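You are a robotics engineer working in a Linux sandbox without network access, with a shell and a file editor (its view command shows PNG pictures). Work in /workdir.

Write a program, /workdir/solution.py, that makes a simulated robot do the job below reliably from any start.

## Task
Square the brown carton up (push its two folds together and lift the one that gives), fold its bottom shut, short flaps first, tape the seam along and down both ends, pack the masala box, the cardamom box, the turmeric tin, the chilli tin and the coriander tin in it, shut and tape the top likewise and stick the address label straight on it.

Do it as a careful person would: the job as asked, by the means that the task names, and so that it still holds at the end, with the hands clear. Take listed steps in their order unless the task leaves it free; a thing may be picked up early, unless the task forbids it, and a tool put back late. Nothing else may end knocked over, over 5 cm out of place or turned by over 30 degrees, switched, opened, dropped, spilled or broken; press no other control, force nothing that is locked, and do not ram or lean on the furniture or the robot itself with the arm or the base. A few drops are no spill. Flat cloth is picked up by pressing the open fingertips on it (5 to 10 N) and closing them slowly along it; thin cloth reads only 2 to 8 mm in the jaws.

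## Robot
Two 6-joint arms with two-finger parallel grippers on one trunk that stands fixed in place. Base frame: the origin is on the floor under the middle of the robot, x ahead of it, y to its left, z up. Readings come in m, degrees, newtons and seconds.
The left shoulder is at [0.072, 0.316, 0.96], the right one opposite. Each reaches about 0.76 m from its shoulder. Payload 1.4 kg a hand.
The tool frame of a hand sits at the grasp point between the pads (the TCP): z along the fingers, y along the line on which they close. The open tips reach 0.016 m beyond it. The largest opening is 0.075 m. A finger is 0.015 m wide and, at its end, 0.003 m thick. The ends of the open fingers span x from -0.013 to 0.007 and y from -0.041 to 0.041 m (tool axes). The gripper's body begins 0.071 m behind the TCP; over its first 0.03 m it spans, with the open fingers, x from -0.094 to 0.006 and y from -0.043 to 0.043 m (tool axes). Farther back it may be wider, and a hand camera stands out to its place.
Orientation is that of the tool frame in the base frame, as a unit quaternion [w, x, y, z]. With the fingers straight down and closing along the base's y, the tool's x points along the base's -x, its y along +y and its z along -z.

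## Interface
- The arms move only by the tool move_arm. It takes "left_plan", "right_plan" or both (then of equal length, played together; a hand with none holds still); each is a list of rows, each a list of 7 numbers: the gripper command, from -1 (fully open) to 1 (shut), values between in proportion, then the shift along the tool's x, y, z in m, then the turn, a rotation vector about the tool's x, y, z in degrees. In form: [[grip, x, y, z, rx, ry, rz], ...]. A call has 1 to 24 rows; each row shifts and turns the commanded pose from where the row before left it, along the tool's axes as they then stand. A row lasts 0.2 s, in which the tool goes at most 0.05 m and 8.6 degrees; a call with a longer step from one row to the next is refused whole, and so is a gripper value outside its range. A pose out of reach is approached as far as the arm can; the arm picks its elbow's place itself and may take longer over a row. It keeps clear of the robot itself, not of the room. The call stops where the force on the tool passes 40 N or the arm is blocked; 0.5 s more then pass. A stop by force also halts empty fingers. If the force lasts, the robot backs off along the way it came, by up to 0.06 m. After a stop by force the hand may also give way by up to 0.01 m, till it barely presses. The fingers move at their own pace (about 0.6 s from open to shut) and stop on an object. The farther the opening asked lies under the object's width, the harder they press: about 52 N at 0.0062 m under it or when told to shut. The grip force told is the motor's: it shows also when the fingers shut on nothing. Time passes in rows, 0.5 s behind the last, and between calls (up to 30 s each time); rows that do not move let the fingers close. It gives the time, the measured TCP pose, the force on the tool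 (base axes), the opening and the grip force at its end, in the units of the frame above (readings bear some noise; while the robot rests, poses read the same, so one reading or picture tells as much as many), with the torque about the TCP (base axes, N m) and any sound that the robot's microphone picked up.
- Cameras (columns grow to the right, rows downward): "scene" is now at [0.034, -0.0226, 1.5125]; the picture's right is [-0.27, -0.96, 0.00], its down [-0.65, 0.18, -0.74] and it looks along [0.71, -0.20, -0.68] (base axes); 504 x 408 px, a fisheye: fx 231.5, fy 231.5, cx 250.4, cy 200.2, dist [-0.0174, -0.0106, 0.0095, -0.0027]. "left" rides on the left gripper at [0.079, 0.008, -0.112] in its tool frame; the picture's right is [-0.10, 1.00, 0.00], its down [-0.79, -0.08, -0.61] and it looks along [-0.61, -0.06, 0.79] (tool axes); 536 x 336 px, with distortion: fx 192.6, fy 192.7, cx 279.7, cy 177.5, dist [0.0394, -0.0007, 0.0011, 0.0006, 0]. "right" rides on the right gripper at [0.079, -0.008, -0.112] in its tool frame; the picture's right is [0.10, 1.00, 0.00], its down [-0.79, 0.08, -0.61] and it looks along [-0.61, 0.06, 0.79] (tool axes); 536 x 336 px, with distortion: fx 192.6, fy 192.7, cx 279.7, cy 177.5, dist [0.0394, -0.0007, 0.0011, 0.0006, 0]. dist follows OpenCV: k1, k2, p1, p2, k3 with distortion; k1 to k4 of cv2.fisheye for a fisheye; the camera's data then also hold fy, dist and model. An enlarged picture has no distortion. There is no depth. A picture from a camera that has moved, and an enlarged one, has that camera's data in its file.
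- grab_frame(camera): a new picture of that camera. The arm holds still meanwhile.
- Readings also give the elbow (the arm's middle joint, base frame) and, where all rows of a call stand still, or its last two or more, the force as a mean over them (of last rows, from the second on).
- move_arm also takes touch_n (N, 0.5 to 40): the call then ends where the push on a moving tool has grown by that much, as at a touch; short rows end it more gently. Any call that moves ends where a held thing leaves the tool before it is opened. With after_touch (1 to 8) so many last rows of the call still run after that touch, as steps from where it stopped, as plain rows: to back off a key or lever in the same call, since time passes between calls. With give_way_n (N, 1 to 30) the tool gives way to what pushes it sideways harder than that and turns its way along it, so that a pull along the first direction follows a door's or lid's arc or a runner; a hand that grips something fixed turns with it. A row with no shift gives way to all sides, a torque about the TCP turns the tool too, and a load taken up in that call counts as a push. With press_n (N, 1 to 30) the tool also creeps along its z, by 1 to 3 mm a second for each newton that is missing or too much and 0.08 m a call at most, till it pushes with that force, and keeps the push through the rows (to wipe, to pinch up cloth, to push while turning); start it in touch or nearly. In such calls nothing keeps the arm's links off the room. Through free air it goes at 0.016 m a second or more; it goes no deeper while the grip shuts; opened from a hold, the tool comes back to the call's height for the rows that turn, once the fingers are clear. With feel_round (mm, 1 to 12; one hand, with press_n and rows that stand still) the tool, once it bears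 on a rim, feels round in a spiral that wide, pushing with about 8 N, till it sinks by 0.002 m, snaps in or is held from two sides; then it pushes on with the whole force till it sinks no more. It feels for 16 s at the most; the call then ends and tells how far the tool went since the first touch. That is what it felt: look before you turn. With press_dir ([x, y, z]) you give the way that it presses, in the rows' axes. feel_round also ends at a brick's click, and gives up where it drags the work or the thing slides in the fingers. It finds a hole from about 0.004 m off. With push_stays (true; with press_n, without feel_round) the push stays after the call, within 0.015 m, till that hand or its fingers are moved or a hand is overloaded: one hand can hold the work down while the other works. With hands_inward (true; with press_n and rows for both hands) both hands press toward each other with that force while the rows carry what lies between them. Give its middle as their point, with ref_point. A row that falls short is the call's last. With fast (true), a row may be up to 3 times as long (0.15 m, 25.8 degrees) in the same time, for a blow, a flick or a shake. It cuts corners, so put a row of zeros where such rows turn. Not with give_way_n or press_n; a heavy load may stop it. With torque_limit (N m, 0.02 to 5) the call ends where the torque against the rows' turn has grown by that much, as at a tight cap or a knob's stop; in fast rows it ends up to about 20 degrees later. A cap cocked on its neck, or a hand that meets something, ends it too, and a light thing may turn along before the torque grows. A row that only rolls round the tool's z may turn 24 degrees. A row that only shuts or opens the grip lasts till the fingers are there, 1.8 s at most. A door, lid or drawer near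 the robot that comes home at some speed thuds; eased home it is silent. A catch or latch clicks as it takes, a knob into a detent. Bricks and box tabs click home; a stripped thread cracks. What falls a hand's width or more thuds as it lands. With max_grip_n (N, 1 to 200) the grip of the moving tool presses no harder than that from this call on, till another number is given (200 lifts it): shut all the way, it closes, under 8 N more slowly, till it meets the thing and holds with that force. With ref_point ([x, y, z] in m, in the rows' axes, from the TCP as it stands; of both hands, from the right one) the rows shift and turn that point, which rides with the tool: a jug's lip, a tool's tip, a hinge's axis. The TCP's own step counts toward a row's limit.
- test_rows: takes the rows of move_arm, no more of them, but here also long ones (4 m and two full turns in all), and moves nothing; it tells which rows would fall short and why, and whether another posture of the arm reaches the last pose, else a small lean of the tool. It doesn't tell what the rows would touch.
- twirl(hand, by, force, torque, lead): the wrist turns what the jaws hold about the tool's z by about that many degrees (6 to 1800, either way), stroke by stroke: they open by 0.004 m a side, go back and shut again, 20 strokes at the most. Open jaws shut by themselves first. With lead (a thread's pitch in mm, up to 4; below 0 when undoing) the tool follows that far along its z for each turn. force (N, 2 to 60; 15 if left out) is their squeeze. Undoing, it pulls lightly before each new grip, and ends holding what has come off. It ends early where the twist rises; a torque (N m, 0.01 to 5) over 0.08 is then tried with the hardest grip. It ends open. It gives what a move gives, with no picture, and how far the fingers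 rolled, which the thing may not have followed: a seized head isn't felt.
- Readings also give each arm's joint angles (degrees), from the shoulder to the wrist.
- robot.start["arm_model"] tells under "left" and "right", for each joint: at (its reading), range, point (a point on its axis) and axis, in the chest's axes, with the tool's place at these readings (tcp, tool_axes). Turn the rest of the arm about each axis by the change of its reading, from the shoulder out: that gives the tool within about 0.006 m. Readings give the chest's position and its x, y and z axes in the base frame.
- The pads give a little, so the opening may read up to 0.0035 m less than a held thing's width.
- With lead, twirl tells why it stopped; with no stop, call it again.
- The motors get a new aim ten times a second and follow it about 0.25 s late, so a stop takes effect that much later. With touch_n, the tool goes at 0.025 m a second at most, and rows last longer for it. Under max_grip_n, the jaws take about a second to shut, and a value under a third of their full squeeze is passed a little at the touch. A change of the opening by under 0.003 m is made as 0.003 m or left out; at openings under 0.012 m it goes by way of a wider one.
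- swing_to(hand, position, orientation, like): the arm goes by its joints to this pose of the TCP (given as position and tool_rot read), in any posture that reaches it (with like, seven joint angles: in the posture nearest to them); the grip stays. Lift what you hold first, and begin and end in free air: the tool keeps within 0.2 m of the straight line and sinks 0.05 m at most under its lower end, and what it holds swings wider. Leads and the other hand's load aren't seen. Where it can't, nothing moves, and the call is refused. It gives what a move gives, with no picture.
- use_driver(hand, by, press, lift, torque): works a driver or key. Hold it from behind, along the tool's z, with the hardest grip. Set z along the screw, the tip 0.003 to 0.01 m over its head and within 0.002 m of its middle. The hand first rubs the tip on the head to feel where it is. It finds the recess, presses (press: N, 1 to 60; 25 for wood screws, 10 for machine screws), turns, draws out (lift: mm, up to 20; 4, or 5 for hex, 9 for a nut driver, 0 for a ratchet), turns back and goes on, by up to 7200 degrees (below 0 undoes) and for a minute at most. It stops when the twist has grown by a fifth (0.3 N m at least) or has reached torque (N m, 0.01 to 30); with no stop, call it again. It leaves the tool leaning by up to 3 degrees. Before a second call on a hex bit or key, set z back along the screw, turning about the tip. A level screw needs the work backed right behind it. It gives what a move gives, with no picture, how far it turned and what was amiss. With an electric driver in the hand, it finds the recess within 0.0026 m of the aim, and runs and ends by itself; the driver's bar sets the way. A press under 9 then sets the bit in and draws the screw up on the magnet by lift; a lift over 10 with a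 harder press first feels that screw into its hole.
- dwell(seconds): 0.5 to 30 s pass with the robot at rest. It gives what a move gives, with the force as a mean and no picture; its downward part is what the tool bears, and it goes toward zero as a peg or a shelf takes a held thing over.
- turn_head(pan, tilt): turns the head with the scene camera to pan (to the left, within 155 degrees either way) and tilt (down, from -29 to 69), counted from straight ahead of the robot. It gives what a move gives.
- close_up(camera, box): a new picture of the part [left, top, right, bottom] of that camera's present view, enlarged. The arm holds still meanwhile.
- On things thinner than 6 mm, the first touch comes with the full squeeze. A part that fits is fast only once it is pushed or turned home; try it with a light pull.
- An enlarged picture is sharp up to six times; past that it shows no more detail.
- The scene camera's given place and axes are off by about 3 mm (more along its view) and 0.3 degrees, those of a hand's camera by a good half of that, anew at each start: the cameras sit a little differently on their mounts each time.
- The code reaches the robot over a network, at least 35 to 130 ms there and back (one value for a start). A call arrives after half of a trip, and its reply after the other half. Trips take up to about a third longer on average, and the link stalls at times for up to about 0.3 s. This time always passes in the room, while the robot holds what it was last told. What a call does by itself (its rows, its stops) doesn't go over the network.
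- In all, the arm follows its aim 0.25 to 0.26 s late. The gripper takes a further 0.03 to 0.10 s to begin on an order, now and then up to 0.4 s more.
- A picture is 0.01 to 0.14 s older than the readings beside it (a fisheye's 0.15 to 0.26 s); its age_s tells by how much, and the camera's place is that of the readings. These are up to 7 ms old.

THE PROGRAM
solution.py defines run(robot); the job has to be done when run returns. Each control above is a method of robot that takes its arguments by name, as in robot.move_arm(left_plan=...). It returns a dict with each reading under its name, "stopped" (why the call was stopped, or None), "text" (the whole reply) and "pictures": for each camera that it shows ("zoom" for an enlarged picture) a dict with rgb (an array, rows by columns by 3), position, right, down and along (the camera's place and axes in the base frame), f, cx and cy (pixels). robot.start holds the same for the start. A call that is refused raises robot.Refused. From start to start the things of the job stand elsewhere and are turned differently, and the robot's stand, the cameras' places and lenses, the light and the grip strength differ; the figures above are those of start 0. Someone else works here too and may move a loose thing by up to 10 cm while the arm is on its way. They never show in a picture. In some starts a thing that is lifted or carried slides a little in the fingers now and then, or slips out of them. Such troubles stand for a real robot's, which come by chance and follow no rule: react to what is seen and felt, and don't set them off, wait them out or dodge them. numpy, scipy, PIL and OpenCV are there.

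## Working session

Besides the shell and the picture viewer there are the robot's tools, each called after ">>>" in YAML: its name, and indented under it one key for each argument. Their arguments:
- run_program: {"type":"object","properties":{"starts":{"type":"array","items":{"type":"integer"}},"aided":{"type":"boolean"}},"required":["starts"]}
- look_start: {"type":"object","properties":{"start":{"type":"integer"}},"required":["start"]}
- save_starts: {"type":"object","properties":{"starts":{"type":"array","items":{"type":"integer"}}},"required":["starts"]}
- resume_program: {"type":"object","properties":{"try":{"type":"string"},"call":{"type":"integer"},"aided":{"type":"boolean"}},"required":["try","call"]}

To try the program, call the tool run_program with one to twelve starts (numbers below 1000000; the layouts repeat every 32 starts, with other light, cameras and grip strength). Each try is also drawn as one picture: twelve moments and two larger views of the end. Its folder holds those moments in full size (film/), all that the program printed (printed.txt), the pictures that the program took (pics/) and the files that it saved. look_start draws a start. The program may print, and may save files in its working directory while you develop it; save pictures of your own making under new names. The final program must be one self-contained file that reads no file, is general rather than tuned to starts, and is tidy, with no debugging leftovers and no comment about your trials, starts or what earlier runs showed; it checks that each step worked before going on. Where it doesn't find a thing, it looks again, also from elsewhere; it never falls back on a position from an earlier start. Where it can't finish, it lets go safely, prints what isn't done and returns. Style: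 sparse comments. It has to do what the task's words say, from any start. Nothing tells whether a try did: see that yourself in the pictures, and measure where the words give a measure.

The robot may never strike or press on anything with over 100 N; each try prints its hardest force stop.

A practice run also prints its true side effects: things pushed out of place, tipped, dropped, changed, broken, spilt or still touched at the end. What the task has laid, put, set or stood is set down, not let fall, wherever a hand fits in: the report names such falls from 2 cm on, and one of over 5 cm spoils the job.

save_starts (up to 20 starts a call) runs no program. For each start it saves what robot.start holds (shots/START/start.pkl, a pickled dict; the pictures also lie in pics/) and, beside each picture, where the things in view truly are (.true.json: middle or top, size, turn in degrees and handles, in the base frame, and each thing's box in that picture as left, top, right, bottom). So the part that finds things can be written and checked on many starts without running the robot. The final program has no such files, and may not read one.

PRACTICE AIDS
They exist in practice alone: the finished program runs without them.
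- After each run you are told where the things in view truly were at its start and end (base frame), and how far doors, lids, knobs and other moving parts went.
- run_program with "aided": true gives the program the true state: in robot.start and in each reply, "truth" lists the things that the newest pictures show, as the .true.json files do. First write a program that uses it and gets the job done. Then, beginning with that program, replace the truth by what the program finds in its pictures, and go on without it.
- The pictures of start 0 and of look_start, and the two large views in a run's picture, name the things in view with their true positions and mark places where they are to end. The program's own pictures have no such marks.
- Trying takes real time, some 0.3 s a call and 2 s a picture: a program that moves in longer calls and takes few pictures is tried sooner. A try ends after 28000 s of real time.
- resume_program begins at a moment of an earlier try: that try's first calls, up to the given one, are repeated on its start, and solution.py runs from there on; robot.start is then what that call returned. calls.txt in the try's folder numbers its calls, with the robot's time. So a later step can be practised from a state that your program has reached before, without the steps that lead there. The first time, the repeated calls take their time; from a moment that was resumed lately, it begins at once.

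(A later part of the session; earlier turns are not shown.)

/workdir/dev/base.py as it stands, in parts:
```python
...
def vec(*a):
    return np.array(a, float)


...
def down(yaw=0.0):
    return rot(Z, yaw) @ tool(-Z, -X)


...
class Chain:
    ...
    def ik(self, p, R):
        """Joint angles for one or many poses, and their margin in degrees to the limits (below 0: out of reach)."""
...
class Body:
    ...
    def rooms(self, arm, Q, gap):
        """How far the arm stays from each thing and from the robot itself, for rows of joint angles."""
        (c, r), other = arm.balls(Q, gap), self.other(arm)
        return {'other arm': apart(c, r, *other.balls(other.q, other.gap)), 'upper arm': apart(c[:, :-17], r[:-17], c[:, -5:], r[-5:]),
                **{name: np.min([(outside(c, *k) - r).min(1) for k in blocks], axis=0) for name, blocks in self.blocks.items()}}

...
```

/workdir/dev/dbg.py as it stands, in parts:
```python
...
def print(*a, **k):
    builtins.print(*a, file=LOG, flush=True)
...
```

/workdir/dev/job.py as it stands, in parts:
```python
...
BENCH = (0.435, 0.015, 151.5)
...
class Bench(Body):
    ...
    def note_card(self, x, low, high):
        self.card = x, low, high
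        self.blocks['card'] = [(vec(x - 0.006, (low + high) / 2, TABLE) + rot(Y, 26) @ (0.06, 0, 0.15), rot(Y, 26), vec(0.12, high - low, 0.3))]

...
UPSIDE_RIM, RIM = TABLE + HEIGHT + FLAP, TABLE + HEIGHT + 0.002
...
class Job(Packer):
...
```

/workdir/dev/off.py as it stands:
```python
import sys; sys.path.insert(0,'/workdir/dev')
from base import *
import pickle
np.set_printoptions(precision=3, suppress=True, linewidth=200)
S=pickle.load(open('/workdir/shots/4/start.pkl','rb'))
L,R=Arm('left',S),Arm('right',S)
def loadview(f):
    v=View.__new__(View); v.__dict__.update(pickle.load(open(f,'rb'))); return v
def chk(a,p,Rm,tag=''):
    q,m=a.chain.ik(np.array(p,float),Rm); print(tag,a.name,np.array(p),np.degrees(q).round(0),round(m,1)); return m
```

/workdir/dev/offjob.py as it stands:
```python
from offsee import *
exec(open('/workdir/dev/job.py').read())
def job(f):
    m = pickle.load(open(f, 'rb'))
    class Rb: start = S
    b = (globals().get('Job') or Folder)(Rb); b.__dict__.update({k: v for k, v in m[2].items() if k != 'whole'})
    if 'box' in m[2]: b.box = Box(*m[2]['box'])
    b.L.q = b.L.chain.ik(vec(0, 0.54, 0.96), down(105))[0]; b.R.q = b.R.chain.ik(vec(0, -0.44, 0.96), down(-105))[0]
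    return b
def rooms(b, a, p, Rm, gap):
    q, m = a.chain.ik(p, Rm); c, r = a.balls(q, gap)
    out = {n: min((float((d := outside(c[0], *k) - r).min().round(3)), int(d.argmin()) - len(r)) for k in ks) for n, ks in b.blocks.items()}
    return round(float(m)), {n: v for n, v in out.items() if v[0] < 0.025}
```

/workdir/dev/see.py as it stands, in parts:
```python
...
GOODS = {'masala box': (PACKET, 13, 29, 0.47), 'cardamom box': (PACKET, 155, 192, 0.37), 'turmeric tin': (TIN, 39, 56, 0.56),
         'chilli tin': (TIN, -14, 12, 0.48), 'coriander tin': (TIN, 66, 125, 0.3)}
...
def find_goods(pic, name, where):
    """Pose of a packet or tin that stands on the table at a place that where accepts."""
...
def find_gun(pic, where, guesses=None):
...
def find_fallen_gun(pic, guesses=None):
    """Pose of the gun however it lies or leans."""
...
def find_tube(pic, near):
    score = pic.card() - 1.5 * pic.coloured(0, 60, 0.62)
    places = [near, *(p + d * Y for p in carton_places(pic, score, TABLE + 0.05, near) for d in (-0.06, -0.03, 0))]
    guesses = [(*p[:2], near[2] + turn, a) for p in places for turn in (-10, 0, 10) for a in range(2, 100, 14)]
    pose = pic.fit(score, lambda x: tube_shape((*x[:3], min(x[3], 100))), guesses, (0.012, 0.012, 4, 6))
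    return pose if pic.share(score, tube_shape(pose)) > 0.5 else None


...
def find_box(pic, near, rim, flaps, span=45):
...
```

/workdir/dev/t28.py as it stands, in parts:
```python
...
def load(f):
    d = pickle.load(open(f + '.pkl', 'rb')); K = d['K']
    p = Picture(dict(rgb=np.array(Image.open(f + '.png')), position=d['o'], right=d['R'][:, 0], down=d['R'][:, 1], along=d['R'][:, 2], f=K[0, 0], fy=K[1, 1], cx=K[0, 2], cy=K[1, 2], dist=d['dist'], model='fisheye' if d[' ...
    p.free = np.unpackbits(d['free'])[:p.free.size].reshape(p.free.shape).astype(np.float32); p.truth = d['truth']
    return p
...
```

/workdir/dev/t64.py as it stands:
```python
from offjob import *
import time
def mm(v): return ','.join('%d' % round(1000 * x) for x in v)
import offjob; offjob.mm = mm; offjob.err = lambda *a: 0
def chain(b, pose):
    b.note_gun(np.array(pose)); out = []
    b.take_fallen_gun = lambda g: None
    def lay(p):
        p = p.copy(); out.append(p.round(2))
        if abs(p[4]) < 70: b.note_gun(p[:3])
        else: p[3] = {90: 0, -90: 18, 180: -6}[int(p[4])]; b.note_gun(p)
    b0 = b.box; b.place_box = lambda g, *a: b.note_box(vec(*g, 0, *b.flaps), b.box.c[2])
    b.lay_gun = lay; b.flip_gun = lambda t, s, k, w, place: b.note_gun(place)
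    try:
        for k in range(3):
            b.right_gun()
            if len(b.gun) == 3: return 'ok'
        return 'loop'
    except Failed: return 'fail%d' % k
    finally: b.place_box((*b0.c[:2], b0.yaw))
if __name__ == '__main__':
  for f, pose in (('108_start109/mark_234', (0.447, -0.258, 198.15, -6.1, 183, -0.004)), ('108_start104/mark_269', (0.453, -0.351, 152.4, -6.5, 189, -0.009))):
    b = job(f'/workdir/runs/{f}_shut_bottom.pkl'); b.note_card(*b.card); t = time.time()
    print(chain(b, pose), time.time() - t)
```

View /tmp/m.png

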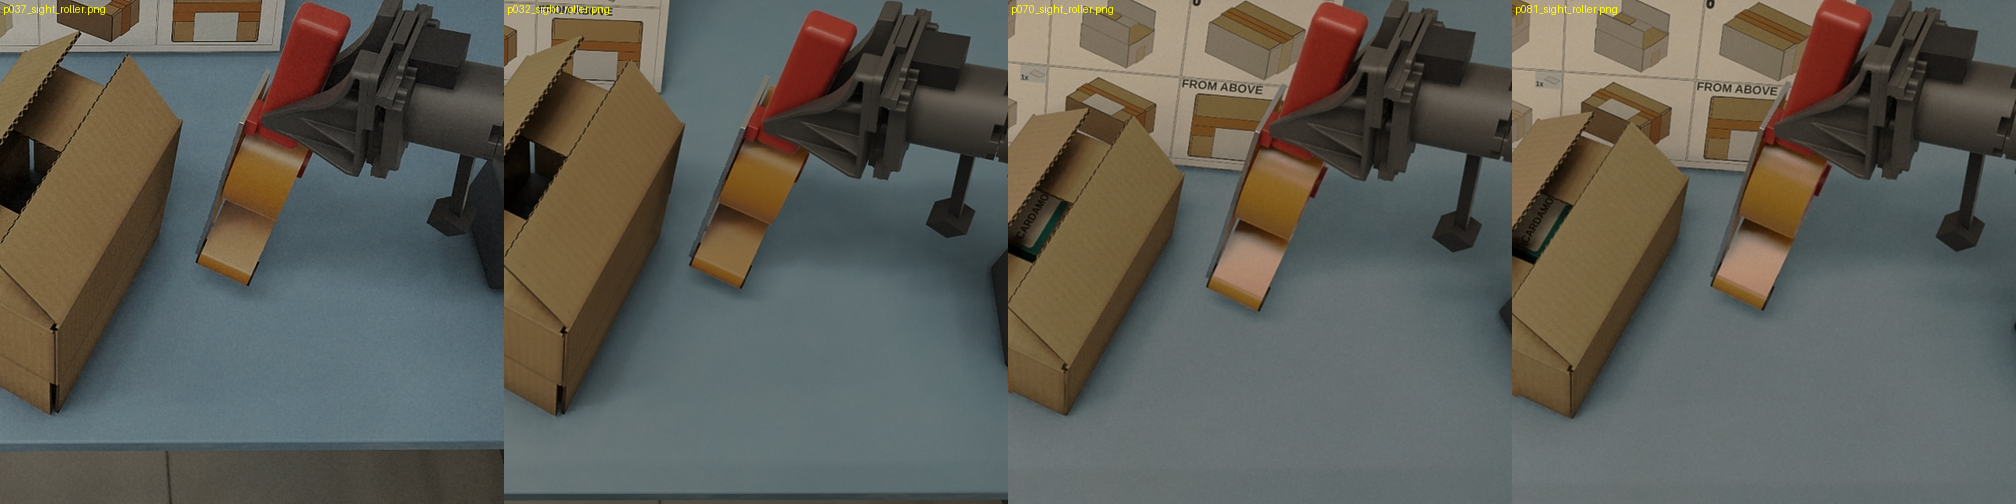

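```bash
cd /workdir/dev; sed -n 135,442p see.py; cat t28.py offsee.py | head -40
```

```text
    rays = at + out * (rise @ k[6:-6] / rise.sum(1))[:, None] - pic.o

    def misses(m):
        d, o = Rot.from_rotvec(m[3:]).apply(rays), pic.o + m[:3]
        off = ((o + d * (z - o[2]) / d[:, 2:] - at) * out).sum(1) / 0.0008
        return np.r_[np.sign(off) * np.sqrt(np.log1p(off ** 2)), m / (0.003, 0.003, 0.004, 0.004, 0.004, 0.004)]

    return least_squares(misses, np.zeros(6), x_scale=0.003).x


def find_table(pic):
    """The table's front edge, its right and left ends, and the foot of the card that stands on it."""
    xs, ys = np.arange(0.1, 1.2, 0.004), np.arange(-1.0, 1.0, 0.004)
    uv = pic.project(np.stack([*np.meshgrid(xs, ys, indexing='ij'), np.full((len(xs), len(ys)), TABLE)], -1))
    top = cv2.remap((pic.table * (pic.val > 0.25)).astype(np.float32), uv.astype(np.float32), None, cv2.INTER_LINEAR) > 0.5
    index = cv2.connectedComponents(cv2.morphologyEx(top.astype(np.uint8), cv2.MORPH_OPEN, np.ones((3, 3), np.uint8)))[1]
    top = index == np.bincount(index[index > 0]).argmax()
    front, back = xs[top.sum(1) > 70][[0, -1]]
    right, left = ys[top.sum(0) > 50][[0, -1]]
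    seen_to = (top * xs[:, None]).max(0)
    hidden = (seen_to < back - 0.08) & (ys > right + 0.1) & (ys < left - 0.1)
    if hidden.sum() < 20:
        return front + 0.005, right, left, (back, 0.0, 0.01)
    foot = np.percentile(seen_to[hidden], 40)
    return front + 0.005, right, left, (foot, *ys[hidden & (seen_to < foot + 0.045)][[0, -1]])


def goods_shape(name, pose, base=TABLE):
    size = GOODS[name][0]
    return placed([(RING if size is TIN else CORNERS) * size], pose, base + size[2] / 2)


def goods_colour(pic, name):
    """Where its colour shows, where that cannot be shaded cardboard, and what speaks for or against it at each pixel."""
    own = pic.coloured(*GOODS[name][1:])
    sure = own & ~(pic.coloured(24, 39, 0) & (pic.sat < 0.66))
    return own, sure, np.where(own, 1.3 + 0.7 * sure, 0.7 * (pic.val > 0.3) - 1.4 * pic.table - 1.2 * pic.coloured(29, 48, 0.3) * (pic.sat < 0.62))


def find_goods(pic, name, where):
    """Pose of a packet or tin that stands on the table at a place that where accepts."""
    (own, _, score), packet = goods_colour(pic, name), GOODS[name][0] is PACKET
    found = []
    for area, p in [k for k in pic.blobs(own, TABLE + 0.025, 9) if 0.0002 < k[0] < 0.009 and where(k[1])][:4]:
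        guesses = [(*p[:2], a) for a in (range(0, 180, 15) if packet else [0])]
        pose = pic.fit(score, lambda x: goods_shape(name, x), guesses, (0.008, 0.008, 10 * packet))
        found.append((pic.share(score, goods_shape(name, pose)), pose))
    fits, pose = max(found, key=lambda k: k[0], default=(0, None))
    return pose if fits > 0.45 else None


def find_goods_near(pic, name, pose, base=TABLE):
    """How far it is from where it should be, across the line of sight, and how far it is turned."""
    score = goods_colour(pic, name)[2]
    across = tool(lifted(pose, base + 0.02) - pic.o, pic.R[:, 0])[:, :2]

    def shape(x):
        return [goods_shape(name, pose + (0, 0, x[2]), base)[0] + across @ x[:2]]

    x = pic.fit(score, shape, [(a, b, 0) for a in (-0.015, 0, 0.015) for b in (-0.015, 0, 0.015)], (0.006, 0.006, 6 * (GOODS[name][0] is PACKET)), 4)
    if DEBUG: print(name, x.round(3), round(pic.share(score, shape(x)), 2))  #D
    return (across @ x[:2], x[2]) if pic.share(score, shape(x)) > 0.45 else None


def find_held(pic, name, near, base):
    score = goods_colour(pic, name)[2]
    guesses = [near + (x, y, 0) for x in (-0.012, 0, 0.012) for y in (-0.012, 0, 0.012)]
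    pose = pic.fit(score, lambda x: goods_shape(name, x, base), guesses, (0.005, 0.005, 0), 3)
    return pose if pic.share(score, goods_shape(name, pose, base)) > 0.45 else None


def find_packed(pic, name, box, rim):
    """Pose of a thing in the open carton, of which only a part may show."""
    (_, sure, score), packet = goods_colour(pic, name), GOODS[name][0] is PACKET
    mouth = pic.mask(placed([CORNERS * (LENGTH - 0.006, WIDTH - 0.006, 0)], box, rim))
    blobs = [p for area, p in pic.blobs(sure & (mouth > 0), TABLE + 0.04, 3) if area > 0.0003]
    if blobs:
        guesses = [(*(p[:2] + (x, y)), box[2] + a) for p in blobs[:3] for x in (-0.02, 0) for y in (-0.015, 0.015) for a in (0, 45, 90, 135)[:1 + 3 * packet]]
        return pic.fit(np.minimum(score, 2 * sure + 0.3) * mouth, lambda x: goods_shape(name, x, TABLE + 0.007), guesses, (0.008, 0.008, 8 * packet), 4, 2)


DEBUG = False  #D
HUB = RING * (0.071, 0.071, 0.002) + (0.037, 0.0085, 0.056)
ROLL = RING * (0.11, 0.11, 0.048) + (0.037, 0.0085, 0.029)
HANDLE = CORNERS * (0.124, 0.022, 0.021) + (-0.0897, -0.0178, 0.029)
STRIP = np.array([(x, y, z) for x, y in ((0.079, 0.0439), (0.1517, -0.0428), (0.1545, -0.0505), (0.151, -0.059)) for z in (0.005, 0.053)])
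CHEEK = np.array([(-0.04, 0.01, 0), (-0.04, -0.033, 0), (0.15, -0.06, 0), (0.15, -0.044, 0), (0.045, 0.018, 0)])
GUN_RED, GUN_HULL = [HUB, HANDLE], np.vstack([HUB, ROLL, HANDLE, STRIP, CHEEK])


def gun_frame(pose):
    """Origin and axes of the gun at x, y, yaw and, unless it lies flat, pitch, roll and height over the table."""
    x, y, yaw, pitch, roll, h = (*pose, 0, 0, 0)[:6]
    (s, c), (v, u) = sincos(pitch), sincos(roll)
    G = yawed(yaw) @ np.array([[c, s * v, s * u], [0, u, -v], [-s, c * v, c * u]])
    return vec(x - 0.029 * G[0, 2], y - 0.029 * G[1, 2], TABLE + max(h, 0) - (GUN_HULL @ G[2]).min()), G


def find_gun(pic, where, guesses=None):
    red, roll = pic.coloured(-14, 14, 0.5), pic.coloured(20, 48, 0.58)
    score = red - 0.5 * pic.table - 0.5 * roll
    guesses = guesses or [(*(p - yawed(a) @ part.mean(0))[:2], a) for area, p in pic.blobs(red, TABLE + 0.05)[:4] if area > 0.001 and where(p)
                          for part in GUN_RED for a in range(0, 360, 8)]
    if guesses:
        pose = pic.fit(score, lambda x: placed(GUN_RED, x), guesses, (0.008, 0.008, 4))
        if pic.share(score, placed(GUN_RED, pose)) > 0.4:
            return pose


def find_fallen_gun(pic, guesses=None):
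    """Pose of the gun however it lies or leans."""
    red, amber = gun_red(pic), pic.coloured(20, 46, 0.55)
    grey = (pic.sat < 0.18) & (pic.val > 0.15)
    scores = np.array([3.0 * red - 1.5, 1.8 * amber - 0.4 - red - 0.7 * pic.table, grey - 0.7 - red], np.float32) * pic.free

    def painted(x):
        (p, G), kinds = gun_frame(x), np.zeros(red.shape, np.uint8)
        eye = (pic.o - p) @ G
        middle = [(STRIP, 2), (ROLL, 2), (HANDLE, 1)][::1 if eye[0] < -0.02 else -1]
        for part, kind in [(CHEEK, 3), (HUB - 0.052 * Z, 1), *middle, (HUB, 1)][::1 if eye[2] > 0.03 else -1]:
            pic.paint(kinds, p + part @ G.T, kind)
        return [(kinds == k).view(np.uint8) for k in (1, 2, 3)]

    def worth(x):
        return sum(cv2.mean(s, m)[0] * cv2.countNonZero(m) for s, m in zip(scores, painted(x))) * (1 - abs(x[5]))

    tilts = [(0, r) for r in range(-135, 181, 45)] + [(a, r) for a in (-25, 30, 60) for r in (-90, 0, 90, 180)]
    guesses = guesses or [(*(p - gun_frame((0, 0, a, *t))[1] @ (part.mean(0) - 0.029 * Z))[:2], a, *t, 0) for mask, part in ((amber, ROLL), (red, HANDLE))
                          for area, p in pic.blobs(mask & (pic.free > 0), TABLE + 0.05)[:3] if area > 0.001 for a in range(0, 360, 15) for t in tilts]
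    if guesses:
        pose = summit(worth, guesses, (0.012, 0.012, 8, 8, 12, 0.01), 5, 16)
        fits = [cv2.mean(s, m & (pic.free > 0))[0] for s, m in zip(scores, painted(pose))]
        if abs(pose[3:5]).max() > 9 or fits[0] < 0.8: print('fallen', pose.round(3), np.round(fits, 2))  #D
        if fits[0] > 0.35 and fits[1] > 0.2:
            return pose


def gun_red(pic):
    return pic.coloured(-16, 14, 0.45) & (pic.free > 0)


def find_grip(pic, p, R, grip):
    """The hand's new grip on the gun, whose handle has slid or tipped between the pads."""
    score = np.where(gun_red(pic), 1, -1.0 * (pic.val > 0.16))

    def slid(x):
        return grip[0] + (x[0], 0, x[1]), rot(Y, x[2]) @ grip[1]

    def shape(x):
        at, Q = slid(x)
        return [p + (part - at) @ Q @ R.T for part in GUN_RED]

    x = pic.fit(score, shape, [(d, 0, a) for d in np.arange(-0.1, 0.03, 0.02) for a in range(-40, 41, 10)], (0.006, 0.003, 3), 4, 3)
    print('grip', (1000 * x[:2]).round(), x[2].round(1))  #D
    return slid(x)


def find_label(pic, where):
    """Pose of the label on its feeder; the yaw points from its free end into the feeder."""
    white = (pic.val > 0.5) & (pic.sat < 0.2)
    dark = (pic.val < 0.32) & (pic.sat < 0.3)
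    score = cv2.morphologyEx(white.astype(np.uint8), cv2.MORPH_CLOSE, np.ones((5, 5), np.uint8)) * 1.5 - 0.5
    guesses = [(*p[:2], a) for area, p in pic.blobs(white, LABEL_Z) if 0.003 < area < 0.012 and where(p) for a in range(0, 180, 10)]
    if guesses:
        pose = pic.fit(score, lambda x: placed([CORNERS * LABEL], x, LABEL_Z), guesses, (0.006, 0.006, 4))
        if pic.share(score, placed([CORNERS * LABEL], pose, LABEL_Z)) > 0.5:
            ends = [pic.share(dark, placed([CORNERS * (0.02, 0.1, 0) + s * 0.072 * X], pose, LABEL_Z)) for s in (1, -1)]
            return vec(*pose[:2], wrap(pose[2] + 180 * (ends[1] > ends[0] + 0.2 or pose[2] > 90 and ends[0] < ends[1] + 0.2)))


FLAT = [CORNERS * (HEIGHT + 2 * FLAP, LENGTH + WIDTH - 0.002, 0.004) + 0.006 * Z]


def find_flat(pic, where):
    """Pose of the flat carton; with yaw 0 the fold that lifts is on the right."""
    score = pic.card() - 1.5 * pic.coloured(0, 60, 0.62)
    guesses = [(*p[:2], a) for area, p in pic.blobs(score > 0.5, TABLE) if area > 0.03 and where(p) for a in range(-90, 90, 10)]
    if guesses:
        pose = pic.fit(score, lambda x: placed(FLAT, x), guesses, (0.016, 0.016, 5), 6)
        slots = [min(pic.share(pic.val, placed([CORNERS * (0.05, 0.003, 0) + (x, y, 0.01)], pose)) for y in s * np.arange(0.023, 0.048, 0.002))
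                 for s in (1, -1) for x in (-0.09, 0.09)]
        if pic.share(score, placed(FLAT, pose)) > 0.4:
            return vec(*pose[:2], wrap(pose[2] + 180 * (sum(slots[2:]) < 0.85 * sum(slots[:2]))))


def tube_shape(pose):
    """The carton on its long wall, with the short walls raised by pose[3]; x, y and yaw are those that it had when flat."""
    s, c = sincos(pose[3])
    ends = ((LENGTH + WIDTH) / 2, (WIDTH - LENGTH) / 2)
    return placed([np.array([(x, y - up * WIDTH * c + 0.0015 * np.sign(y), up * (WIDTH * s + 0.004))
                             for x in (-HEIGHT / 2 - FLAP, HEIGHT / 2 + FLAP) for y in ends for up in (0, 1)])], pose)


def carton_places(pic, score, z, near):
    return [p for area, p in pic.blobs(score * pic.free > 0.5, z)[:2] if area > 0.01 and np.linalg.norm(p[:2] - near[:2]) < 0.3]


def find_tube(pic, near):
    score = pic.card() - 1.5 * pic.coloured(0, 60, 0.62)
    places = [near, *(p + d * Y for p in carton_places(pic, score, TABLE + 0.05, near) for d in (-0.06, -0.03, 0))]
    guesses = [(*p[:2], near[2] + turn, a) for p in places for turn in (-10, 0, 10) for a in range(2, 100, 14)]
    pose = pic.fit(score, lambda x: tube_shape((*x[:3], min(x[3], 100))), guesses, (0.012, 0.012, 4, 6))
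    return pose if pic.share(score, tube_shape(pose)) > 0.5 else None


def box_shape(pose, rim):
    """The standing carton: x, y, yaw, its shear, and how far the flaps lean in (short left and right, long far and near)."""
    long, short = (LENGTH / 2 + 0.002) * X, yawed(-pose[3]) @ Y * -(WIDTH / 2 + 0.002)
    parts = [] if rim > TABLE + 0.15 else [np.array([i * long + j * short for i in (-1, 1) for j in (-1, 1)])]
    for angle, middle, half in zip(pose[4:], (long, -long, short, -short), (short, -short, -long, long)):
        s, c = sincos(min(angle, 90))
        lean, top = FLAP * (c * Z - s * unit(np.cross(Z, half))), (rim - TABLE) * Z
        parts.append(np.array([middle + k * half + h for k in (-1, 1) for h in (0 * Z, top)]))
        parts.append(np.array([middle + k * half + top + h for k in (-0.98, 0.98) for h in (0 * Z, lean)]))
    return placed(parts, pose)


def carton_score(pic):
    return (2 * np.clip(pic.card(), 0, 1) - np.clip(pic.val / 0.15 - 0.6, 0, 1) - 2 * pic.coloured(-20, 18, 0.5)).astype(np.float32)


def upended_shape(pose):
    """The carton on its end, open toward the robot."""
    return placed([CORNERS * (FLAP + HEIGHT, WIDTH + 0.004, LENGTH + 0.004)], pose, TABLE + LENGTH / 2)


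def find_upended(pic, near):
    score = carton_score(pic)
    guesses = [(*p[:2], near[2] + turn) for p in (near, *carton_places(pic, score, TABLE + 0.15, near)) for turn in range(-40, 41, 10)]
    pose = pic.fit(score, upended_shape, guesses, (0.012, 0.012, 5))
    return pose if pic.share(score, upended_shape(pose)) > 0.5 else None


def find_box(pic, near, rim, flaps, span=45):
    score = carton_score(pic)
    loose = max(flaps[:2]) < 55 and rim > TABLE + 0.15
    places = [near, *carton_places(pic, score, (rim + TABLE) / 2 + 0.02, near)]
    guesses = [(*p[:2], near[2] + turn, shear, *flaps) for p in places for turn in range(-span, span + 1, 15) for shear in (0, -30, 30)[:1 + 2 * loose]]
    pose = pic.fit(score, lambda x: box_shape(x, rim), guesses, (0.012, 0.012, 5, 6 * loose, 0, 0, 0, 0), 3, 1 + span // 15)
    guesses = [pose] + [(*pose[:6], a, b) for a in (0, 25, 50) for b in (0, 25, 50) if min(flaps[:2]) > 60 > max(flaps[2:])]
    pose = pic.fit(score, lambda x: box_shape(x, rim), guesses, (0.004, 0.004, 2, 2 * loose, *(10 * (a < 60) for a in flaps)), 4, 3)
    pose[2] = near[2] + wrap(pose[2] - near[2], 180)
    return pose if pic.share(score, box_shape(pose, rim)) > 0.5 else None


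def flaps_raised(pic, pose, rim):
    """How much cardboard shows where each long flap would stick out, if it had sprung back."""
    shut, far, near = (pic.mask(box_shape((*pose, 0, 90, 90, *flaps), rim)) for flaps in ((90, 90), (47, 90), (90, 47)))
    around = (cv2.dilate(shut, np.ones((7, 7), np.uint8)) == 0) * pic.free
    return [(np.clip(pic.card(), 0, 1) * around * up).sum() / ((around * up).sum() + 20) for up in (far, near)]


def tape_along(pic, pose, rim):
    """How much richer in colour the seam is than the flaps beside it, at seven places."""
    def colour(s, w):
        return pic.share(pic.sat, placed([CORNERS * (0.02, 0.016, 0) + (s, w, 0.003)], pose, rim))

    return np.array([colour(s, 0) - (colour(s, 0.055) + colour(s, -0.055)) / 2 for s in np.linspace(-0.098, 0.098, 7)])


def evenly_lit(pic, parts):
    dark, bright = np.percentile(pic.val[pic.mask(parts) > 0], (20, 90))
    return dark > 0.8 * bright


def find_label_near(pic, near):
    """Middle of the label at close range, where its size tells how far off it is."""
    score = 2.0 * cv2.morphologyEx(((pic.val > 0.45) & (pic.sat < 0.2)).astype(np.uint8), cv2.MORPH_CLOSE, np.ones((9, 9), np.uint8)) - 1
    middle = lifted(near, LABEL_Z)

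    def shape(x):
        return [placed([CORNERS * LABEL], x, LABEL_Z)[0] + x[3] * unit(middle - pic.o)]

    x = pic.fit(score, shape, [(*near, 0)], (0.006, 0.006, 4, 0.01))
    if pic.share(score, shape(x)) > 0.75 and abs(wrap(x[2] - near[2])) < 12:
        return shape(x)[0].mean(0)


def label_shape(edge, yaw, slope, droop):
    """The label leads off from the middle of its held edge at that slope, and bends down by droop."""
    s, c = sincos(slope + droop * (1 - np.linspace(0.93, 0.07, 7) ** 3))
    spine = np.vstack([np.zeros(3), np.cumsum(np.c_[c, 0 * c, -s], 0) * LABEL[0] / 7])
    return placed([np.array([p + k * LABEL[1] * Y for p in pair for k in (-0.5, 0.5)]) for pair in zip(spine, spine[1:])], (*edge[:2], yaw), edge[2])


def paper(pic):
    """Speaks for the printed label or for the carton at each pixel."""
    white = cv2.morphologyEx(((pic.val > 0.42) & (pic.sat < 0.24) & (pic.table < 0.1)).astype(np.uint8), cv2.MORPH_CLOSE, np.ones((7, 7), np.uint8))
    return np.where(white, 1, -np.abs(pic.card()))


def find_held_label(pic, edge, yaw):
    """The middle of the held edge, and the yaw."""
    score = paper(pic)

    def shape(x):
        return label_shape(edge + (*x[:2], 0), yaw + x[2], *x[3:])

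    x = pic.fit(score, shape, [(a, b, 0, 24, 30) for a in (-0.012, 0, 0.012) for b in (-0.012, 0, 0.012)], (0.004, 0.004, 3, 6, 8))
    print('held label', x.round(3), pic.share(score, shape(x)))  #D
    return vec(*(edge[:2] + x[:2]), yaw + x[2]) if pic.share(score, shape(x)) > 0.5 else None


def find_stuck_label(pic, near, z):
    score = paper(pic)
    guesses = [near + (x, y, a) for x in (-0.03, 0, 0.03) for y in (-0.03, 0, 0.03) for a in (-15, 0, 15)]
    pose = pic.fit(score, lambda x: placed([CORNERS * LABEL], x, z), guesses, (0.008, 0.008, 4))
    return pose, pic.share(score, placed([CORNERS * LABEL], pose, z))
from offjob import *
from PIL import Image
def load(f):
    d = pickle.load(open(f + '.pkl', 'rb')); K = d['K']
    p = Picture(dict(rgb=np.array(Image.open(f + '.png')), position=d['o'], right=d['R'][:, 0], down=d['R'][:, 1], along=d['R'][:, 2], f=K[0, 0], fy=K[1, 1], cx=K[0, 2], cy=K[1, 2], dist=d['dist'], model='fisheye' if d['fisheye'] else 'pin'), d['blue'])
    p.free = np.unpackbits(d['free'])[:p.free.size].reshape(p.free.shape).astype(np.float32); p.truth = d['truth']
    return p
if __name__ == '__main__':
  ims = []
  for f in sorted(glob.glob('/workdir/runs/068*/p*_see_box.png')):
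    whole = load(f.rsplit('/', 1)[0] + '/p001_stages'); pic = load(f[:-4])
    x, low, high = find_table(whole)[3]
    m = whole.mask([CORNERS * (0.12, high - low, 0.3) + (x + 0.06, (low + high) / 2, TABLE + 0.15)]) & (whole.card() > 0.1)
    m[whole.on_plane(np.stack(np.meshgrid(np.arange(504), np.arange(408)), -1), TABLE)[..., 0] < x] = 0
    pic.ignore(whole, cv2.dilate(m, np.ones((3, 3), np.uint8)))
    t0 = time.time(); pose = find_box(pic, vec(*BENCH), UPSIDE_RIM, (0, 0, 0, 0)); print(f, pose, time.time() - t0)
    im = (pic.rgb * (0.5 + 0.5 * pic.free[..., None])).astype(np.uint8)
    if pose is not None: draw(im, pic, box_shape(pose, UPSIDE_RIM))
    ims.append(im)
  Image.fromarray(np.hstack(ims)).save('/tmp/a.png')
from off import *
from lay import layout, flat
import glob, json, time
exec(open('/workdir/dev/see.py').read())
def loadpic(f, blue=None, mount=np.zeros(6)):
    d = pickle.load(open(f, 'rb')); K = d['K']
    return Picture(dict(rgb=d['rgb'], position=d['o'], right=d['R'][:, 0], down=d['R'][:, 1], along=d['R'][:, 2], f=K[0, 0], fy=K[1, 1], cx=K[0, 2], cy=K[1, 2], dist=d['dist'], model='fisheye' if d['fisheye'] else 'pin'), blue, mount)
def draw(im, pic, parts, col=(0, 255, 0)):
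    cv2.drawContours(im, cv2.findContours(pic.mask(parts), cv2.RETR_LIST, cv2.CHAIN_APPROX_NONE)[0], -1, col, 1)
```

```bash
cd /workdir/dev; cp base.py old/base_c15a.py; cp see.py old/see_c15a.py; cp job.py old/job_c15a.py; cat > t70.py <<'EOF'
from t28 import *
import cProfile, pstats
def T(name, f):
    t = time.process_time(); r = f(); print(name, round(time.process_time() - t, 2), None if r is None or not hasattr(r, 'round') else r.round(3)); return r
b = job('/workdir/runs/122_start113/mark_382_tape_seam.pkl'); b.note_card(*b.card)
R = '/workdir/runs/122_start113/'
fs = sorted(glob.glob(R + 'p*_see_box.png'))
pr = cProfile.Profile(); 
import sys
if len(sys.argv) > 1: pr.enable()
pic = T('load', lambda: load(fs[0][:-4]))
T('box', lambda: find_box(pic, vec(*BENCH), UPSIDE_RIM, (20, 0, 0, 0)))
T('box90', lambda: find_box(pic, vec(*BENCH), UPSIDE_RIM, (20, 0, 0, 0), 90))
pic = load(R + 'p042_see_box')
T('boxshut', lambda: find_box(pic, vec(*BENCH), UPSIDE_RIM, (90, 90, 90, 90)))
pic = load(R + 'p033_see_gun')
T('fallen', lambda: find_fallen_gun(pic)); T('gun', lambda: find_gun(pic, b.on_table))
pic = load(sorted(glob.glob(R + 'p*_see_tube.png'))[0][:-4])
T('tube', lambda: find_tube(pic, vec(0.4, 0.03, 0, 2)))
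pic = load(sorted(glob.glob(R + 'p*_see_goods.png'))[0][:-4])
T('goods', lambda: [find_goods(pic, n, b.on_table) for n in GOODS][0])
if len(sys.argv) > 1: pr.disable(); pstats.Stats(pr).sort_stats('tottime').print_stats(14)
EOF
python3 t70.py; python3 t70.py p | tail -20 | cut -c1-150; nproc; python3 -c "import cv2, numpy; print(cv2.getNumThreads(), cv2.__version__, numpy.__version__)"; grep '^==' ../runs/108_start104/log.txt; awk '{print $4}' ../runs/108_start104/calls.txt | sort | uniq -c
```

```text
load 0.03 None
box 0.6 [  0.435   0.03  149.7    15.225   0.      0.     -2.5     2.5  ]
box90 0.81 [  0.435   0.029 149.675  15.225   0.      0.     -2.5     2.5  ]
boxshut 0.24 [  0.441   0.019 149.425   0.     90.     90.     90.     90.   ]
fallen 3.21 [  0.369  -0.238 296.3     4.9     0.      0.   ]
gun 0.06 [  0.376  -0.243 295.45 ]
tube 0.09 [ 0.381  0.008  3.5   33.95 ]
goods 0.11 [  0.571   0.204 102.125]
   Ordered by: internal time
   List reduced from 583 to 14 due to restriction <14>

   ncalls  tottime  percall  cumtime  percall filename:lineno(function)
    25263    1.900    0.000    1.900    0.000 {mean}
    67267    1.466    0.000    1.752    0.000 /workdir/dev/base.py:342(project)
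     6937    0.267    0.000    1.895    0.000 <string>:250(painted)
     2976    0.256    0.000    0.925    0.000 <string>:340(box_shape)
    69249    0.174    0.000    0.174    0.000 /workdir/dev/base.py:51(sincos)
    67267    0.171    0.000    2.374    0.000 <string>:87(paint)
    67267    0.159    0.000    0.159    0.000 {fillConvexPoly}
    25250    0.127    0.000    0.127    0.000 {countNonZero}
     4452    0.071    0.000    0.171    0.000 <string>:14(placed)
    67267    0.071    0.000    0.071    0.000 {convexHull}


2
2 4.12.0 2.3.5
== survey @9 t=16 cpu=2
== square @96 t=213 cpu=14
== park_gun @112 t=241 cpu=17
== stand_tube @129 t=280 cpu=20
== crease_flaps @189 t=423 cpu=30
== shut_short @229 t=527 cpu=37
== shut_bottom @269 t=625 cpu=44
== tape_seam @345 t=761 cpu=50
== turn_over @376 t=841 cpu=55
== spread_flaps @400 t=900 cpu=59
== pack @505 t=1084 cpu=70
     54 close_up
     17 grab_frame
    607 move_arm
      1 turn_head
```

```bash
cd /workdir/dev; ls ../shots | tr '\n' ' '; cat off.py; cat > t71.py <<'EOF'
from t64 import *
for f in sorted(glob.glob('/workdir/shots/*/start.pkl'))[:12]:
    class Rb: start = pickle.load(open(f, 'rb'))
    b = Job(Rb)
    print([round(b.rooms(a, a.chain.ik(vec(0, 0.54 if a is b.L else -0.44, 0.96), down(105 * a.side))[0], 0.04)['trunk'][0], 4) for a in (b.L, b.R)], Rb.start['chest position'])
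EOF
python3 t71.py; grep -h '^== \(stand_tube\|square\)' ../runs/10[5-8]*/log.txt ../runs/122*/log.txt
```

```text
0 1 10 11 12 13 14 15 16 17 18 19 2 20 21 22 23 24 25 26 27 28 29 3 30 31 4 5 6 7 8 9 import sys; sys.path.insert(0,'/workdir/dev')
from base import *
import pickle
np.set_printoptions(precision=3, suppress=True, linewidth=200)
S=pickle.load(open('/workdir/shots/4/start.pkl','rb'))
L,R=Arm('left',S),Arm('right',S)
def loadview(f):
    v=View.__new__(View); v.__dict__.update(pickle.load(open(f,'rb'))); return v
def chk(a,p,Rm,tag=''):
    q,m=a.chain.ik(np.array(p,float),Rm); print(tag,a.name,np.array(p),np.degrees(q).round(0),round(m,1)); return m
[np.float64(0.0269), np.float64(0.0269)] [0.0001, 0.0, 0.9599]
[np.float64(0.027), np.float64(0.027)] [0.0001, 0.0001, 0.96]
[np.float64(0.027), np.float64(0.027)] [-0.0001, -0.0, 0.96]
[np.float64(0.0271), np.float64(0.0271)] [0.0, 0.0001, 0.9601]
[np.float64(0.0269), np.float64(0.0269)] [-0.0001, -0.0001, 0.9599]
[np.float64(0.0269), np.float64(0.0269)] [-0.0001, -0.0002, 0.9599]
[np.float64(0.027), np.float64(0.027)] [-0.0, -0.0002, 0.96]
[np.float64(0.0271), np.float64(0.0271)] [0.0, 0.0001, 0.9601]
[np.float64(0.027), np.float64(0.027)] [0.0004, -0.0001, 0.96]
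[np.float64(0.027), np.float64(0.027)] [0.0, 0.0001, 0.96]
[np.float64(0.027), np.float64(0.027)] [-0.0001, -0.0, 0.96]
[np.float64(0.0272), np.float64(0.0272)] [0.0001, 0.0001, 0.9602]
== square @96 t=205 cpu=8
== stand_tube @132 t=272 cpu=13
== square @100 t=207 cpu=9
== stand_tube @132 t=270 cpu=13
== square @150 t=358 cpu=10
== stand_tube @185 t=425 cpu=14
== square @98 t=207 cpu=8
== stand_tube @132 t=273 cpu=12
== square @96 t=213 cpu=14
== stand_tube @129 t=280 cpu=20
== square @91 t=262 cpu=77
== stand_tube @123 t=347 cpu=102
== square @87 t=264 cpu=75
== stand_tube @127 t=375 cpu=108
== square @63 t=205 cpu=61
== stand_tube @96 t=293 cpu=88
== square @67 t=218 cpu=67
== stand_tube @100 t=314 cpu=101
== square @94 t=301 cpu=95
== stand_tube @125 t=392 cpu=127
== square @89 t=260 cpu=79
== stand_tube @124 t=355 cpu=112
== square @90 t=264 cpu=84
== stand_tube @119 t=353 cpu=118
== square @108 t=327 cpu=100
== stand_tube @140 t=422 cpu=134
== square @85 t=264 cpu=80
== stand_tube @117 t=356 cpu=111
```

```bash
cd /workdir/runs; for d in 108_* 122_*; do echo $d $(stat -c %y $d/p001*.png | cut -c12-19) $(for m in $d/mark*; do stat -c %y $m | cut -c15-19; done) end $(stat -c %y $d/log.txt | cut -c12-19) $(tail -1 $d/calls.txt); done; cd ../dev; sed -n 520,720p job.py
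```

```text
108_start104 16:38:35 38:38 41:39 42:05 42:40 44:42 46:08 47:37 51:10 52:25 53:12 56:09 end 17:01:25 679 1523.2 s close_up
108_start105 16:38:39 38:43 43:06 43:47 44:42 48:15 50:30 52:53 end 16:55:00 300 886.2 s close_up
108_start106 16:38:41 38:45 43:05 44:12 45:11 47:42 50:06 52:30 56:47 58:28 59:35 03:42 05:43 end 17:20:58 853 2188.7 s close_up
108_start109 16:38:38 38:41 42:03 42:51 43:45 47:11 49:34 51:57 00:45 02:38 03:50 09:27 end 17:15:51 753 2075.8 s close_up
122_start110 23:00:20 00:33 04:30 05:42 06:49 09:24 11:59 end 23:20:49 313 1038.9 s close_up
122_start111 23:00:22 00:33 06:05 07:02 08:00 13:58 end 23:18:23 302 949.6 s close_up
122_start112 23:00:32 00:46 05:19 06:29 07:36 08:59 11:39 end 23:20:03 317 1025.2 s close_up
122_start113 23:00:20 00:32 05:40 06:50 07:40 12:16 16:19 18:54 23:32 end 23:28:04 474 1434.8 s close_up
122_start114 23:00:31 00:44 06:53 08:01 09:01 end 23:12:54 200 622.7 s close_up
122_start138 23:00:22 00:32 05:31 06:27 07:32 10:07 12:37 15:07 end 00:01:30 956 3534.9 s close_up
        holds = [[np.array(v) for v in zip(*(gun_hold(k, grip, h) for k in poses))] for grip in (CARRY_GRIP, TAPE_GRIP) for h in (0, 0.065)]
        margin = np.min([self.R.margin(*hold) for hold in holds], axis=0)
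        worth = np.minimum(margin / 6, self.gun_room(poses)).clip(None, 1.5) - np.linalg.norm(poses[:, :2] - (0.37, -0.24), axis=1)
        for k in np.argsort(-worth)[:60]:
            if worth[k] > 0.2 and self.ease(poses[k], (CARRY_GRIP, TAPE_GRIP)).min() > 0.9:
                print('parking', poses[k], worth[k].round(2))  #D
                return poses[k]
        raise Failed('there is no room for the tape gun')

    def take_gun(self, grip):
        R = self.R
        p, Rg = gun_hold(self.gun, grip)
        self.travel({R: (p + 0.06 * Z, Rg, opening(0.056))})
        self.settle(R)
        pic = self.without_arms(self.glance(R), 0.002)
        seen = find_gun(pic, lambda q: True, [self.gun])
        off = None if seen is None else Rg.T @ (gun_hold(seen, grip)[0] - p)
        print('gun hover', seen is not None and ((1000 * off).round(), round(wrap(seen[2] - self.gun[2]), 1)))  #D
        if off is None or np.linalg.norm(off) > 0.022 or abs(wrap(seen[2] - self.gun[2])) > 12:
            raise Upset('the tape gun has been moved')
        self.tint = pic.blue
        self.lift_gun(p + 0.7 * lifted(Rg @ off, 0), grip, 0.04)

    def take_fallen_gun(self, grip, force=200):
        R = self.R
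        p, Rg = gun_hold(self.gun, grip)
        self.travel({R: (p - 0.07 * Rg[:, 2], Rg, -1)})
        self.settle(R, within=0.003)
        seen = find_fallen_gun(self.without_arms(self.glance(R), 0.002), [self.gun])
        off = np.zeros(3) if seen is None else Rg.T @ (gun_hold(seen, grip)[0] - p)
        print('fallen hover', mm(off))  #D
        self.lift_gun(p + Rg @ (np.clip(off, -0.025, 0.025) * (0.6, 0.8, 0.3)), grip, 0.064, force)

    def lift_gun(self, p, grip, widest, force=200):
        R = self.R
        self.go(R, p, step=0.012)
        self.go(R, grip=1, max_grip_n=force)
        st(self, 'gun', R)  #D
        if not 0.015 < R.gap < widest:
            raise Upset('the tape gun was missed')
        del self.blocks['gun']
        self.hold_gun(grip)
        self.taping, R.put_back = grip is TAPE_GRIP, partial(self.lay_gun, self.gun)
        self.red = self.taping and gun_red(self.in_hand())
        self.go(R, p + 0.06 * Z, step=0.02)

    def in_hand(self):
        return self.without_arms(self.glance(self.R, self.tint), 0.002)

    def hold_gun(self, grip):
        self.grip, self.R.load = grip, np.c_[(GUN_BALLS[:, :3] - grip[0]) @ grip[1], GUN_BALLS[:, 3]]

    def gun_slid(self):
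        """The hand's camera shows the gun as before, as long as the grip holds."""
        if self.taping:
            red = gun_red(pic := self.in_hand())
            print('same grip', round((red & self.red).sum() / (red | self.red).sum(), 2))  #D
            if (red & self.red).sum() < 0.7 * (red | self.red).sum():
                self.red = red
                self.hold_gun(find_grip(pic, self.R.p, self.R.R, self.grip))
                return True

    def on_gun(self, points):
        return self.R.p + (points - self.grip[0]) @ self.grip[1] @ self.R.R.T

    def lay_gun(self, pose):
        R = self.R
        self.gun_slid()
        self.travel({R: gun_hold(pose, self.grip, 0.055)})
        if self.gun_slid():
            self.travel({R: gun_hold(pose, self.grip, 0.055)})
        self.settle(R, within=0.003)
        unsure = len(pose) > 3 or self.taping and self.grip is not TAPE_GRIP
        self.go(R, *gun_hold(pose, self.grip, -0.001 - 0.01 * unsure), step=0.01, rest=1, strict=False)
        st(self, 'laid', R)  #D
        self.leave_gun(pose)

    def leave_gun(self, pose):
        R = self.R
        R.let_go()
        self.note_gun(pose)
        if len(pose) > 3:
            return self.let_tip(pose)
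        self.go(R, grip=opening(0.056))
        self.go(R, R.p + 0.07 * Z, step=0.025)

    def let_tip(self, pose):
        """The open hand sinks with the gun, so that the lower finger comes free."""
        R = self.R
        fall = (gun_hold(pose, self.grip)[0] - gun_hold(pose[:3], self.grip)[0])[2] * (abs(pose[4]) < 70)
        low = R.p - np.clip(self.rooms(R, R.q, 0.075)['table'][0] - 0.003, 0, max(fall, 0)) * Z
        self.move({R: [(None, None, opening(R.gap + 0.01)), (low, None, -1)]}, step=0.008, rest=2, strict=False)
        self.go(R, low - 0.07 * R.R[:, 2], step=0.012)

    def ease(self, pose, grips):
        """How well each grip takes the gun there: at 1 it has all the reach and room that it needs, below 0 too little."""
        p, Q = (np.array(v) for v in zip(*(gun_hold(pose, grip, h) for h in (0, 0.06) for grip in grips)))
        q, margin = self.R.chain.ik(p, Q)
        return np.minimum(margin / 3, self.room(self.R, q, 0.056, ignore=('table', 'gun')) / 0.01 + 1).reshape(2, -1).min(0).clip(None, 1)

    def can_hold(self, holds):
        """Which of these poses the open hand can enter and rise from."""
        p, Q = map(np.array, zip(*holds))
        able = np.ones(len(p), bool)
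        for at in (p, p - 0.07 * Q[:, :, 2], p + 0.05 * Z):
            q, margin = self.R.chain.ik(at, Q)
            able &= margin > 2
            if able.any():
                able[able] = self.room(self.R, q[able], 0.075, ignore=('gun',)) > 0.001
        return able

    def set_gun_tilted(self, tilts):
        """Sets the fallen gun down with the first pitch and roll that the arm can give it."""
        grips = odd_grips()
        grips = [grips[k] for k in np.flatnonzero(self.can_hold(gun_hold(self.gun, g) for g in grips))]
        places = np.array([self.free_place(self.park[2] + a, 1) for a in sorted(range(-180, 180, 20), key=abs)])
        places = places[np.argsort(-np.minimum(self.gun_room(places), 0.8), kind='stable')]
        for pose in (vec(*place, *tilt, 0) for tilt in tilts for place in places if grips):
            if (able := self.can_hold(gun_hold(pose, g) for g in grips)).any():
                print('tilt gun', len(grips), np.round(pose, 3), mm(grips[able.argmax()][0]), grips[able.argmax()][1][:, 2].round(2))  #D
                self.take_fallen_gun(grips[able.argmax()])
                self.lay_gun(pose)
                return True

    def overturn_gun(self):
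        places = np.array([(x, y, a) for x in np.arange(0.32, 0.56, 0.04) for y in np.arange(-0.48, -0.14, 0.04) for a in range(-80, 81, 20)])
        places = sorted(places[self.gun_room(places) > 1], key=lambda k: np.linalg.norm((k - self.park - 0.08 * X) * (1, 1, 0.002)))
        for way in ((a, b, c) for c in (0, -20, 20) for b in (-180, -200, -160, -220, -140, -120) for a in (0, 180)):
            for place in places if self.can_hold([gun_hold(self.gun, end_grip(*way))])[0] else ():
                way_down = [gun_hold(reared(place, pitch), end_grip(way[0], 10 - 1.85 * pitch)) for pitch in range(60, -1, -15)]
                if self.can_hold(way_down).all():
                    print('flip gun', way, place.round(3))  #D
                    self.flip_gun(*way, way_down, place)
                    return True

    def draw_gun(self):
        """Draws the gun nearer under a fingertip."""
        R, (p, G) = self.R, gun_frame(self.gun)
        start, by = p + lifted(G @ ROLL.mean(0), (ROLL @ G[2]).max() + 0.005), lifted(self.free_place(0, 0) - self.gun[:3], 0)

        def press(s, h=0.0, force=0.0):
            tip = start + s * by + h * Z
            return fingertip(R, tip, R.leant(tip + 0.05 * Z, down(heading(start - R.chain.base))), force * (0.5 * (s > 0) * unit(by) - Z))

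        if np.linalg.norm(by) > 0.04 and R.margin(*press(0, 0.04)[:2]) > 0:
            self.travel({R: press(0, 0.04)})
            self.settle(R, within=0.004)
            deep = self.feel({R: press(0)}, -Z, 0.015)[R]
            self.move({R: [press(s, -deep, 12) for s in np.linspace(0, 1, 6)]}, step=0.014, rest=1)
            st(self, 'drawn', R)  #D
            self.go(R, *press(1, 0.05))
            return True

    def right_gun(self):
        """A gun on its edge tips the last of the way by itself. Failing all else, it is only brought nearer."""
        tilts = sorted(((pitch, roll) for pitch in (0, 12, 25) for roll in range(-60, 61, 15)), key=lambda t: 1.5 * t[0] + abs(t[1]))
        if not (self.set_gun_tilted(tilts) or self.overturn_gun() or self.make_room() or self.draw_gun()
                or self.set_gun_tilted([(0, 180), (0, 90), (-18, -90)])):
            raise Failed('the tape gun has fallen out of reach')

    def flip_gun(self, turn, swing, skew, way_down, place):
        """The handle's end turns in a light grip till the gun hangs, and on as its nose is set down the other way."""
        R, pose = self.R, self.gun

        def lay():
            self.travel({R: (way_down[0][0] + 0.045 * Z, way_down[0][1])}, step=0.025, turn=6, max_grip_n=200)
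            st(self, 'swung', R), tr(self, 'red tape gun')  #D
            self.move({R: way_down}, step=0.012, rest=2, strict=False)
            st(self, 'flipped', R), tr(self, 'red tape gun')  #D
            self.leave_gun(place)

        self.take_fallen_gun(end_grip(turn, swing, skew), LIGHT_SQUEEZE)
        R.put_back = lay
        self.move({R: [gun_hold(reared(pose, pose[3] + (90 - pose[3]) * s, 180 + wrap(pose[4] - 180) * (1 - s)), end_grip(turn, swing - (90 + swing) * s), 0.02 * s)
                       for s in (0.25, 0.5, 0.75, 1)]}, step=0.015, rest=4)
        st(self, 'hanging', R), tr(self, 'red tape gun')  #D
        self.hold_gun(min((end_grip(turn, b) for b in range(-150, -29, 5)), key=lambda grip: R.R[2] @ grip[1][0]))
        self.travel({R: (vec(0.35, -0.28, TABLE + 0.305), tool(-Z, np.cross(way_down[0][1][:, 1], -Z)))}, step=0.015, turn=6, rest=3)
        self.go(R, max_grip_n=200, rest=2)
        st(self, 'hanging', R), tr(self, 'red tape gun')  #D
        self.hold_gun(end_grip(turn, -101))
        lay()

    def move_gun(self, goal):
        """Takes the gun to the goal or, if no grip does for both places, a part of the way."""
        if len(self.gun) > 3:
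            return self.right_gun()
        here = self.ease(self.gun, GRIPS)
        for share in (1, 0.7, 0.4, 0):
            pose = goal if share == 1 else self.free_place(goal[2], share)
            if (ease := np.minimum(here, self.ease(pose, GRIPS))).max() > 0:
                grip = GRIPS[np.argmax(ease > 0.4 * ease.max())]
                print('gun move', self.gun.round(3), pose.round(3), np.argmax(ease > 0.4 * ease.max()), ease[0].round(2), ease.max().round(2))  #D
                self.take_gun(grip)
                return self.lay_gun(pose)
        self.gun = vec(*self.gun, 0, 0, 0)
        self.right_gun()

    def free_place(self, yaw, share):
        yaw = self.gun[2] + share * wrap(yaw - self.gun[2])
        poses = np.array([(x, y, yaw) for x in np.arange(0.3, 0.5, 0.02) for y in np.arange(-0.4, -0.12, 0.02)])
```

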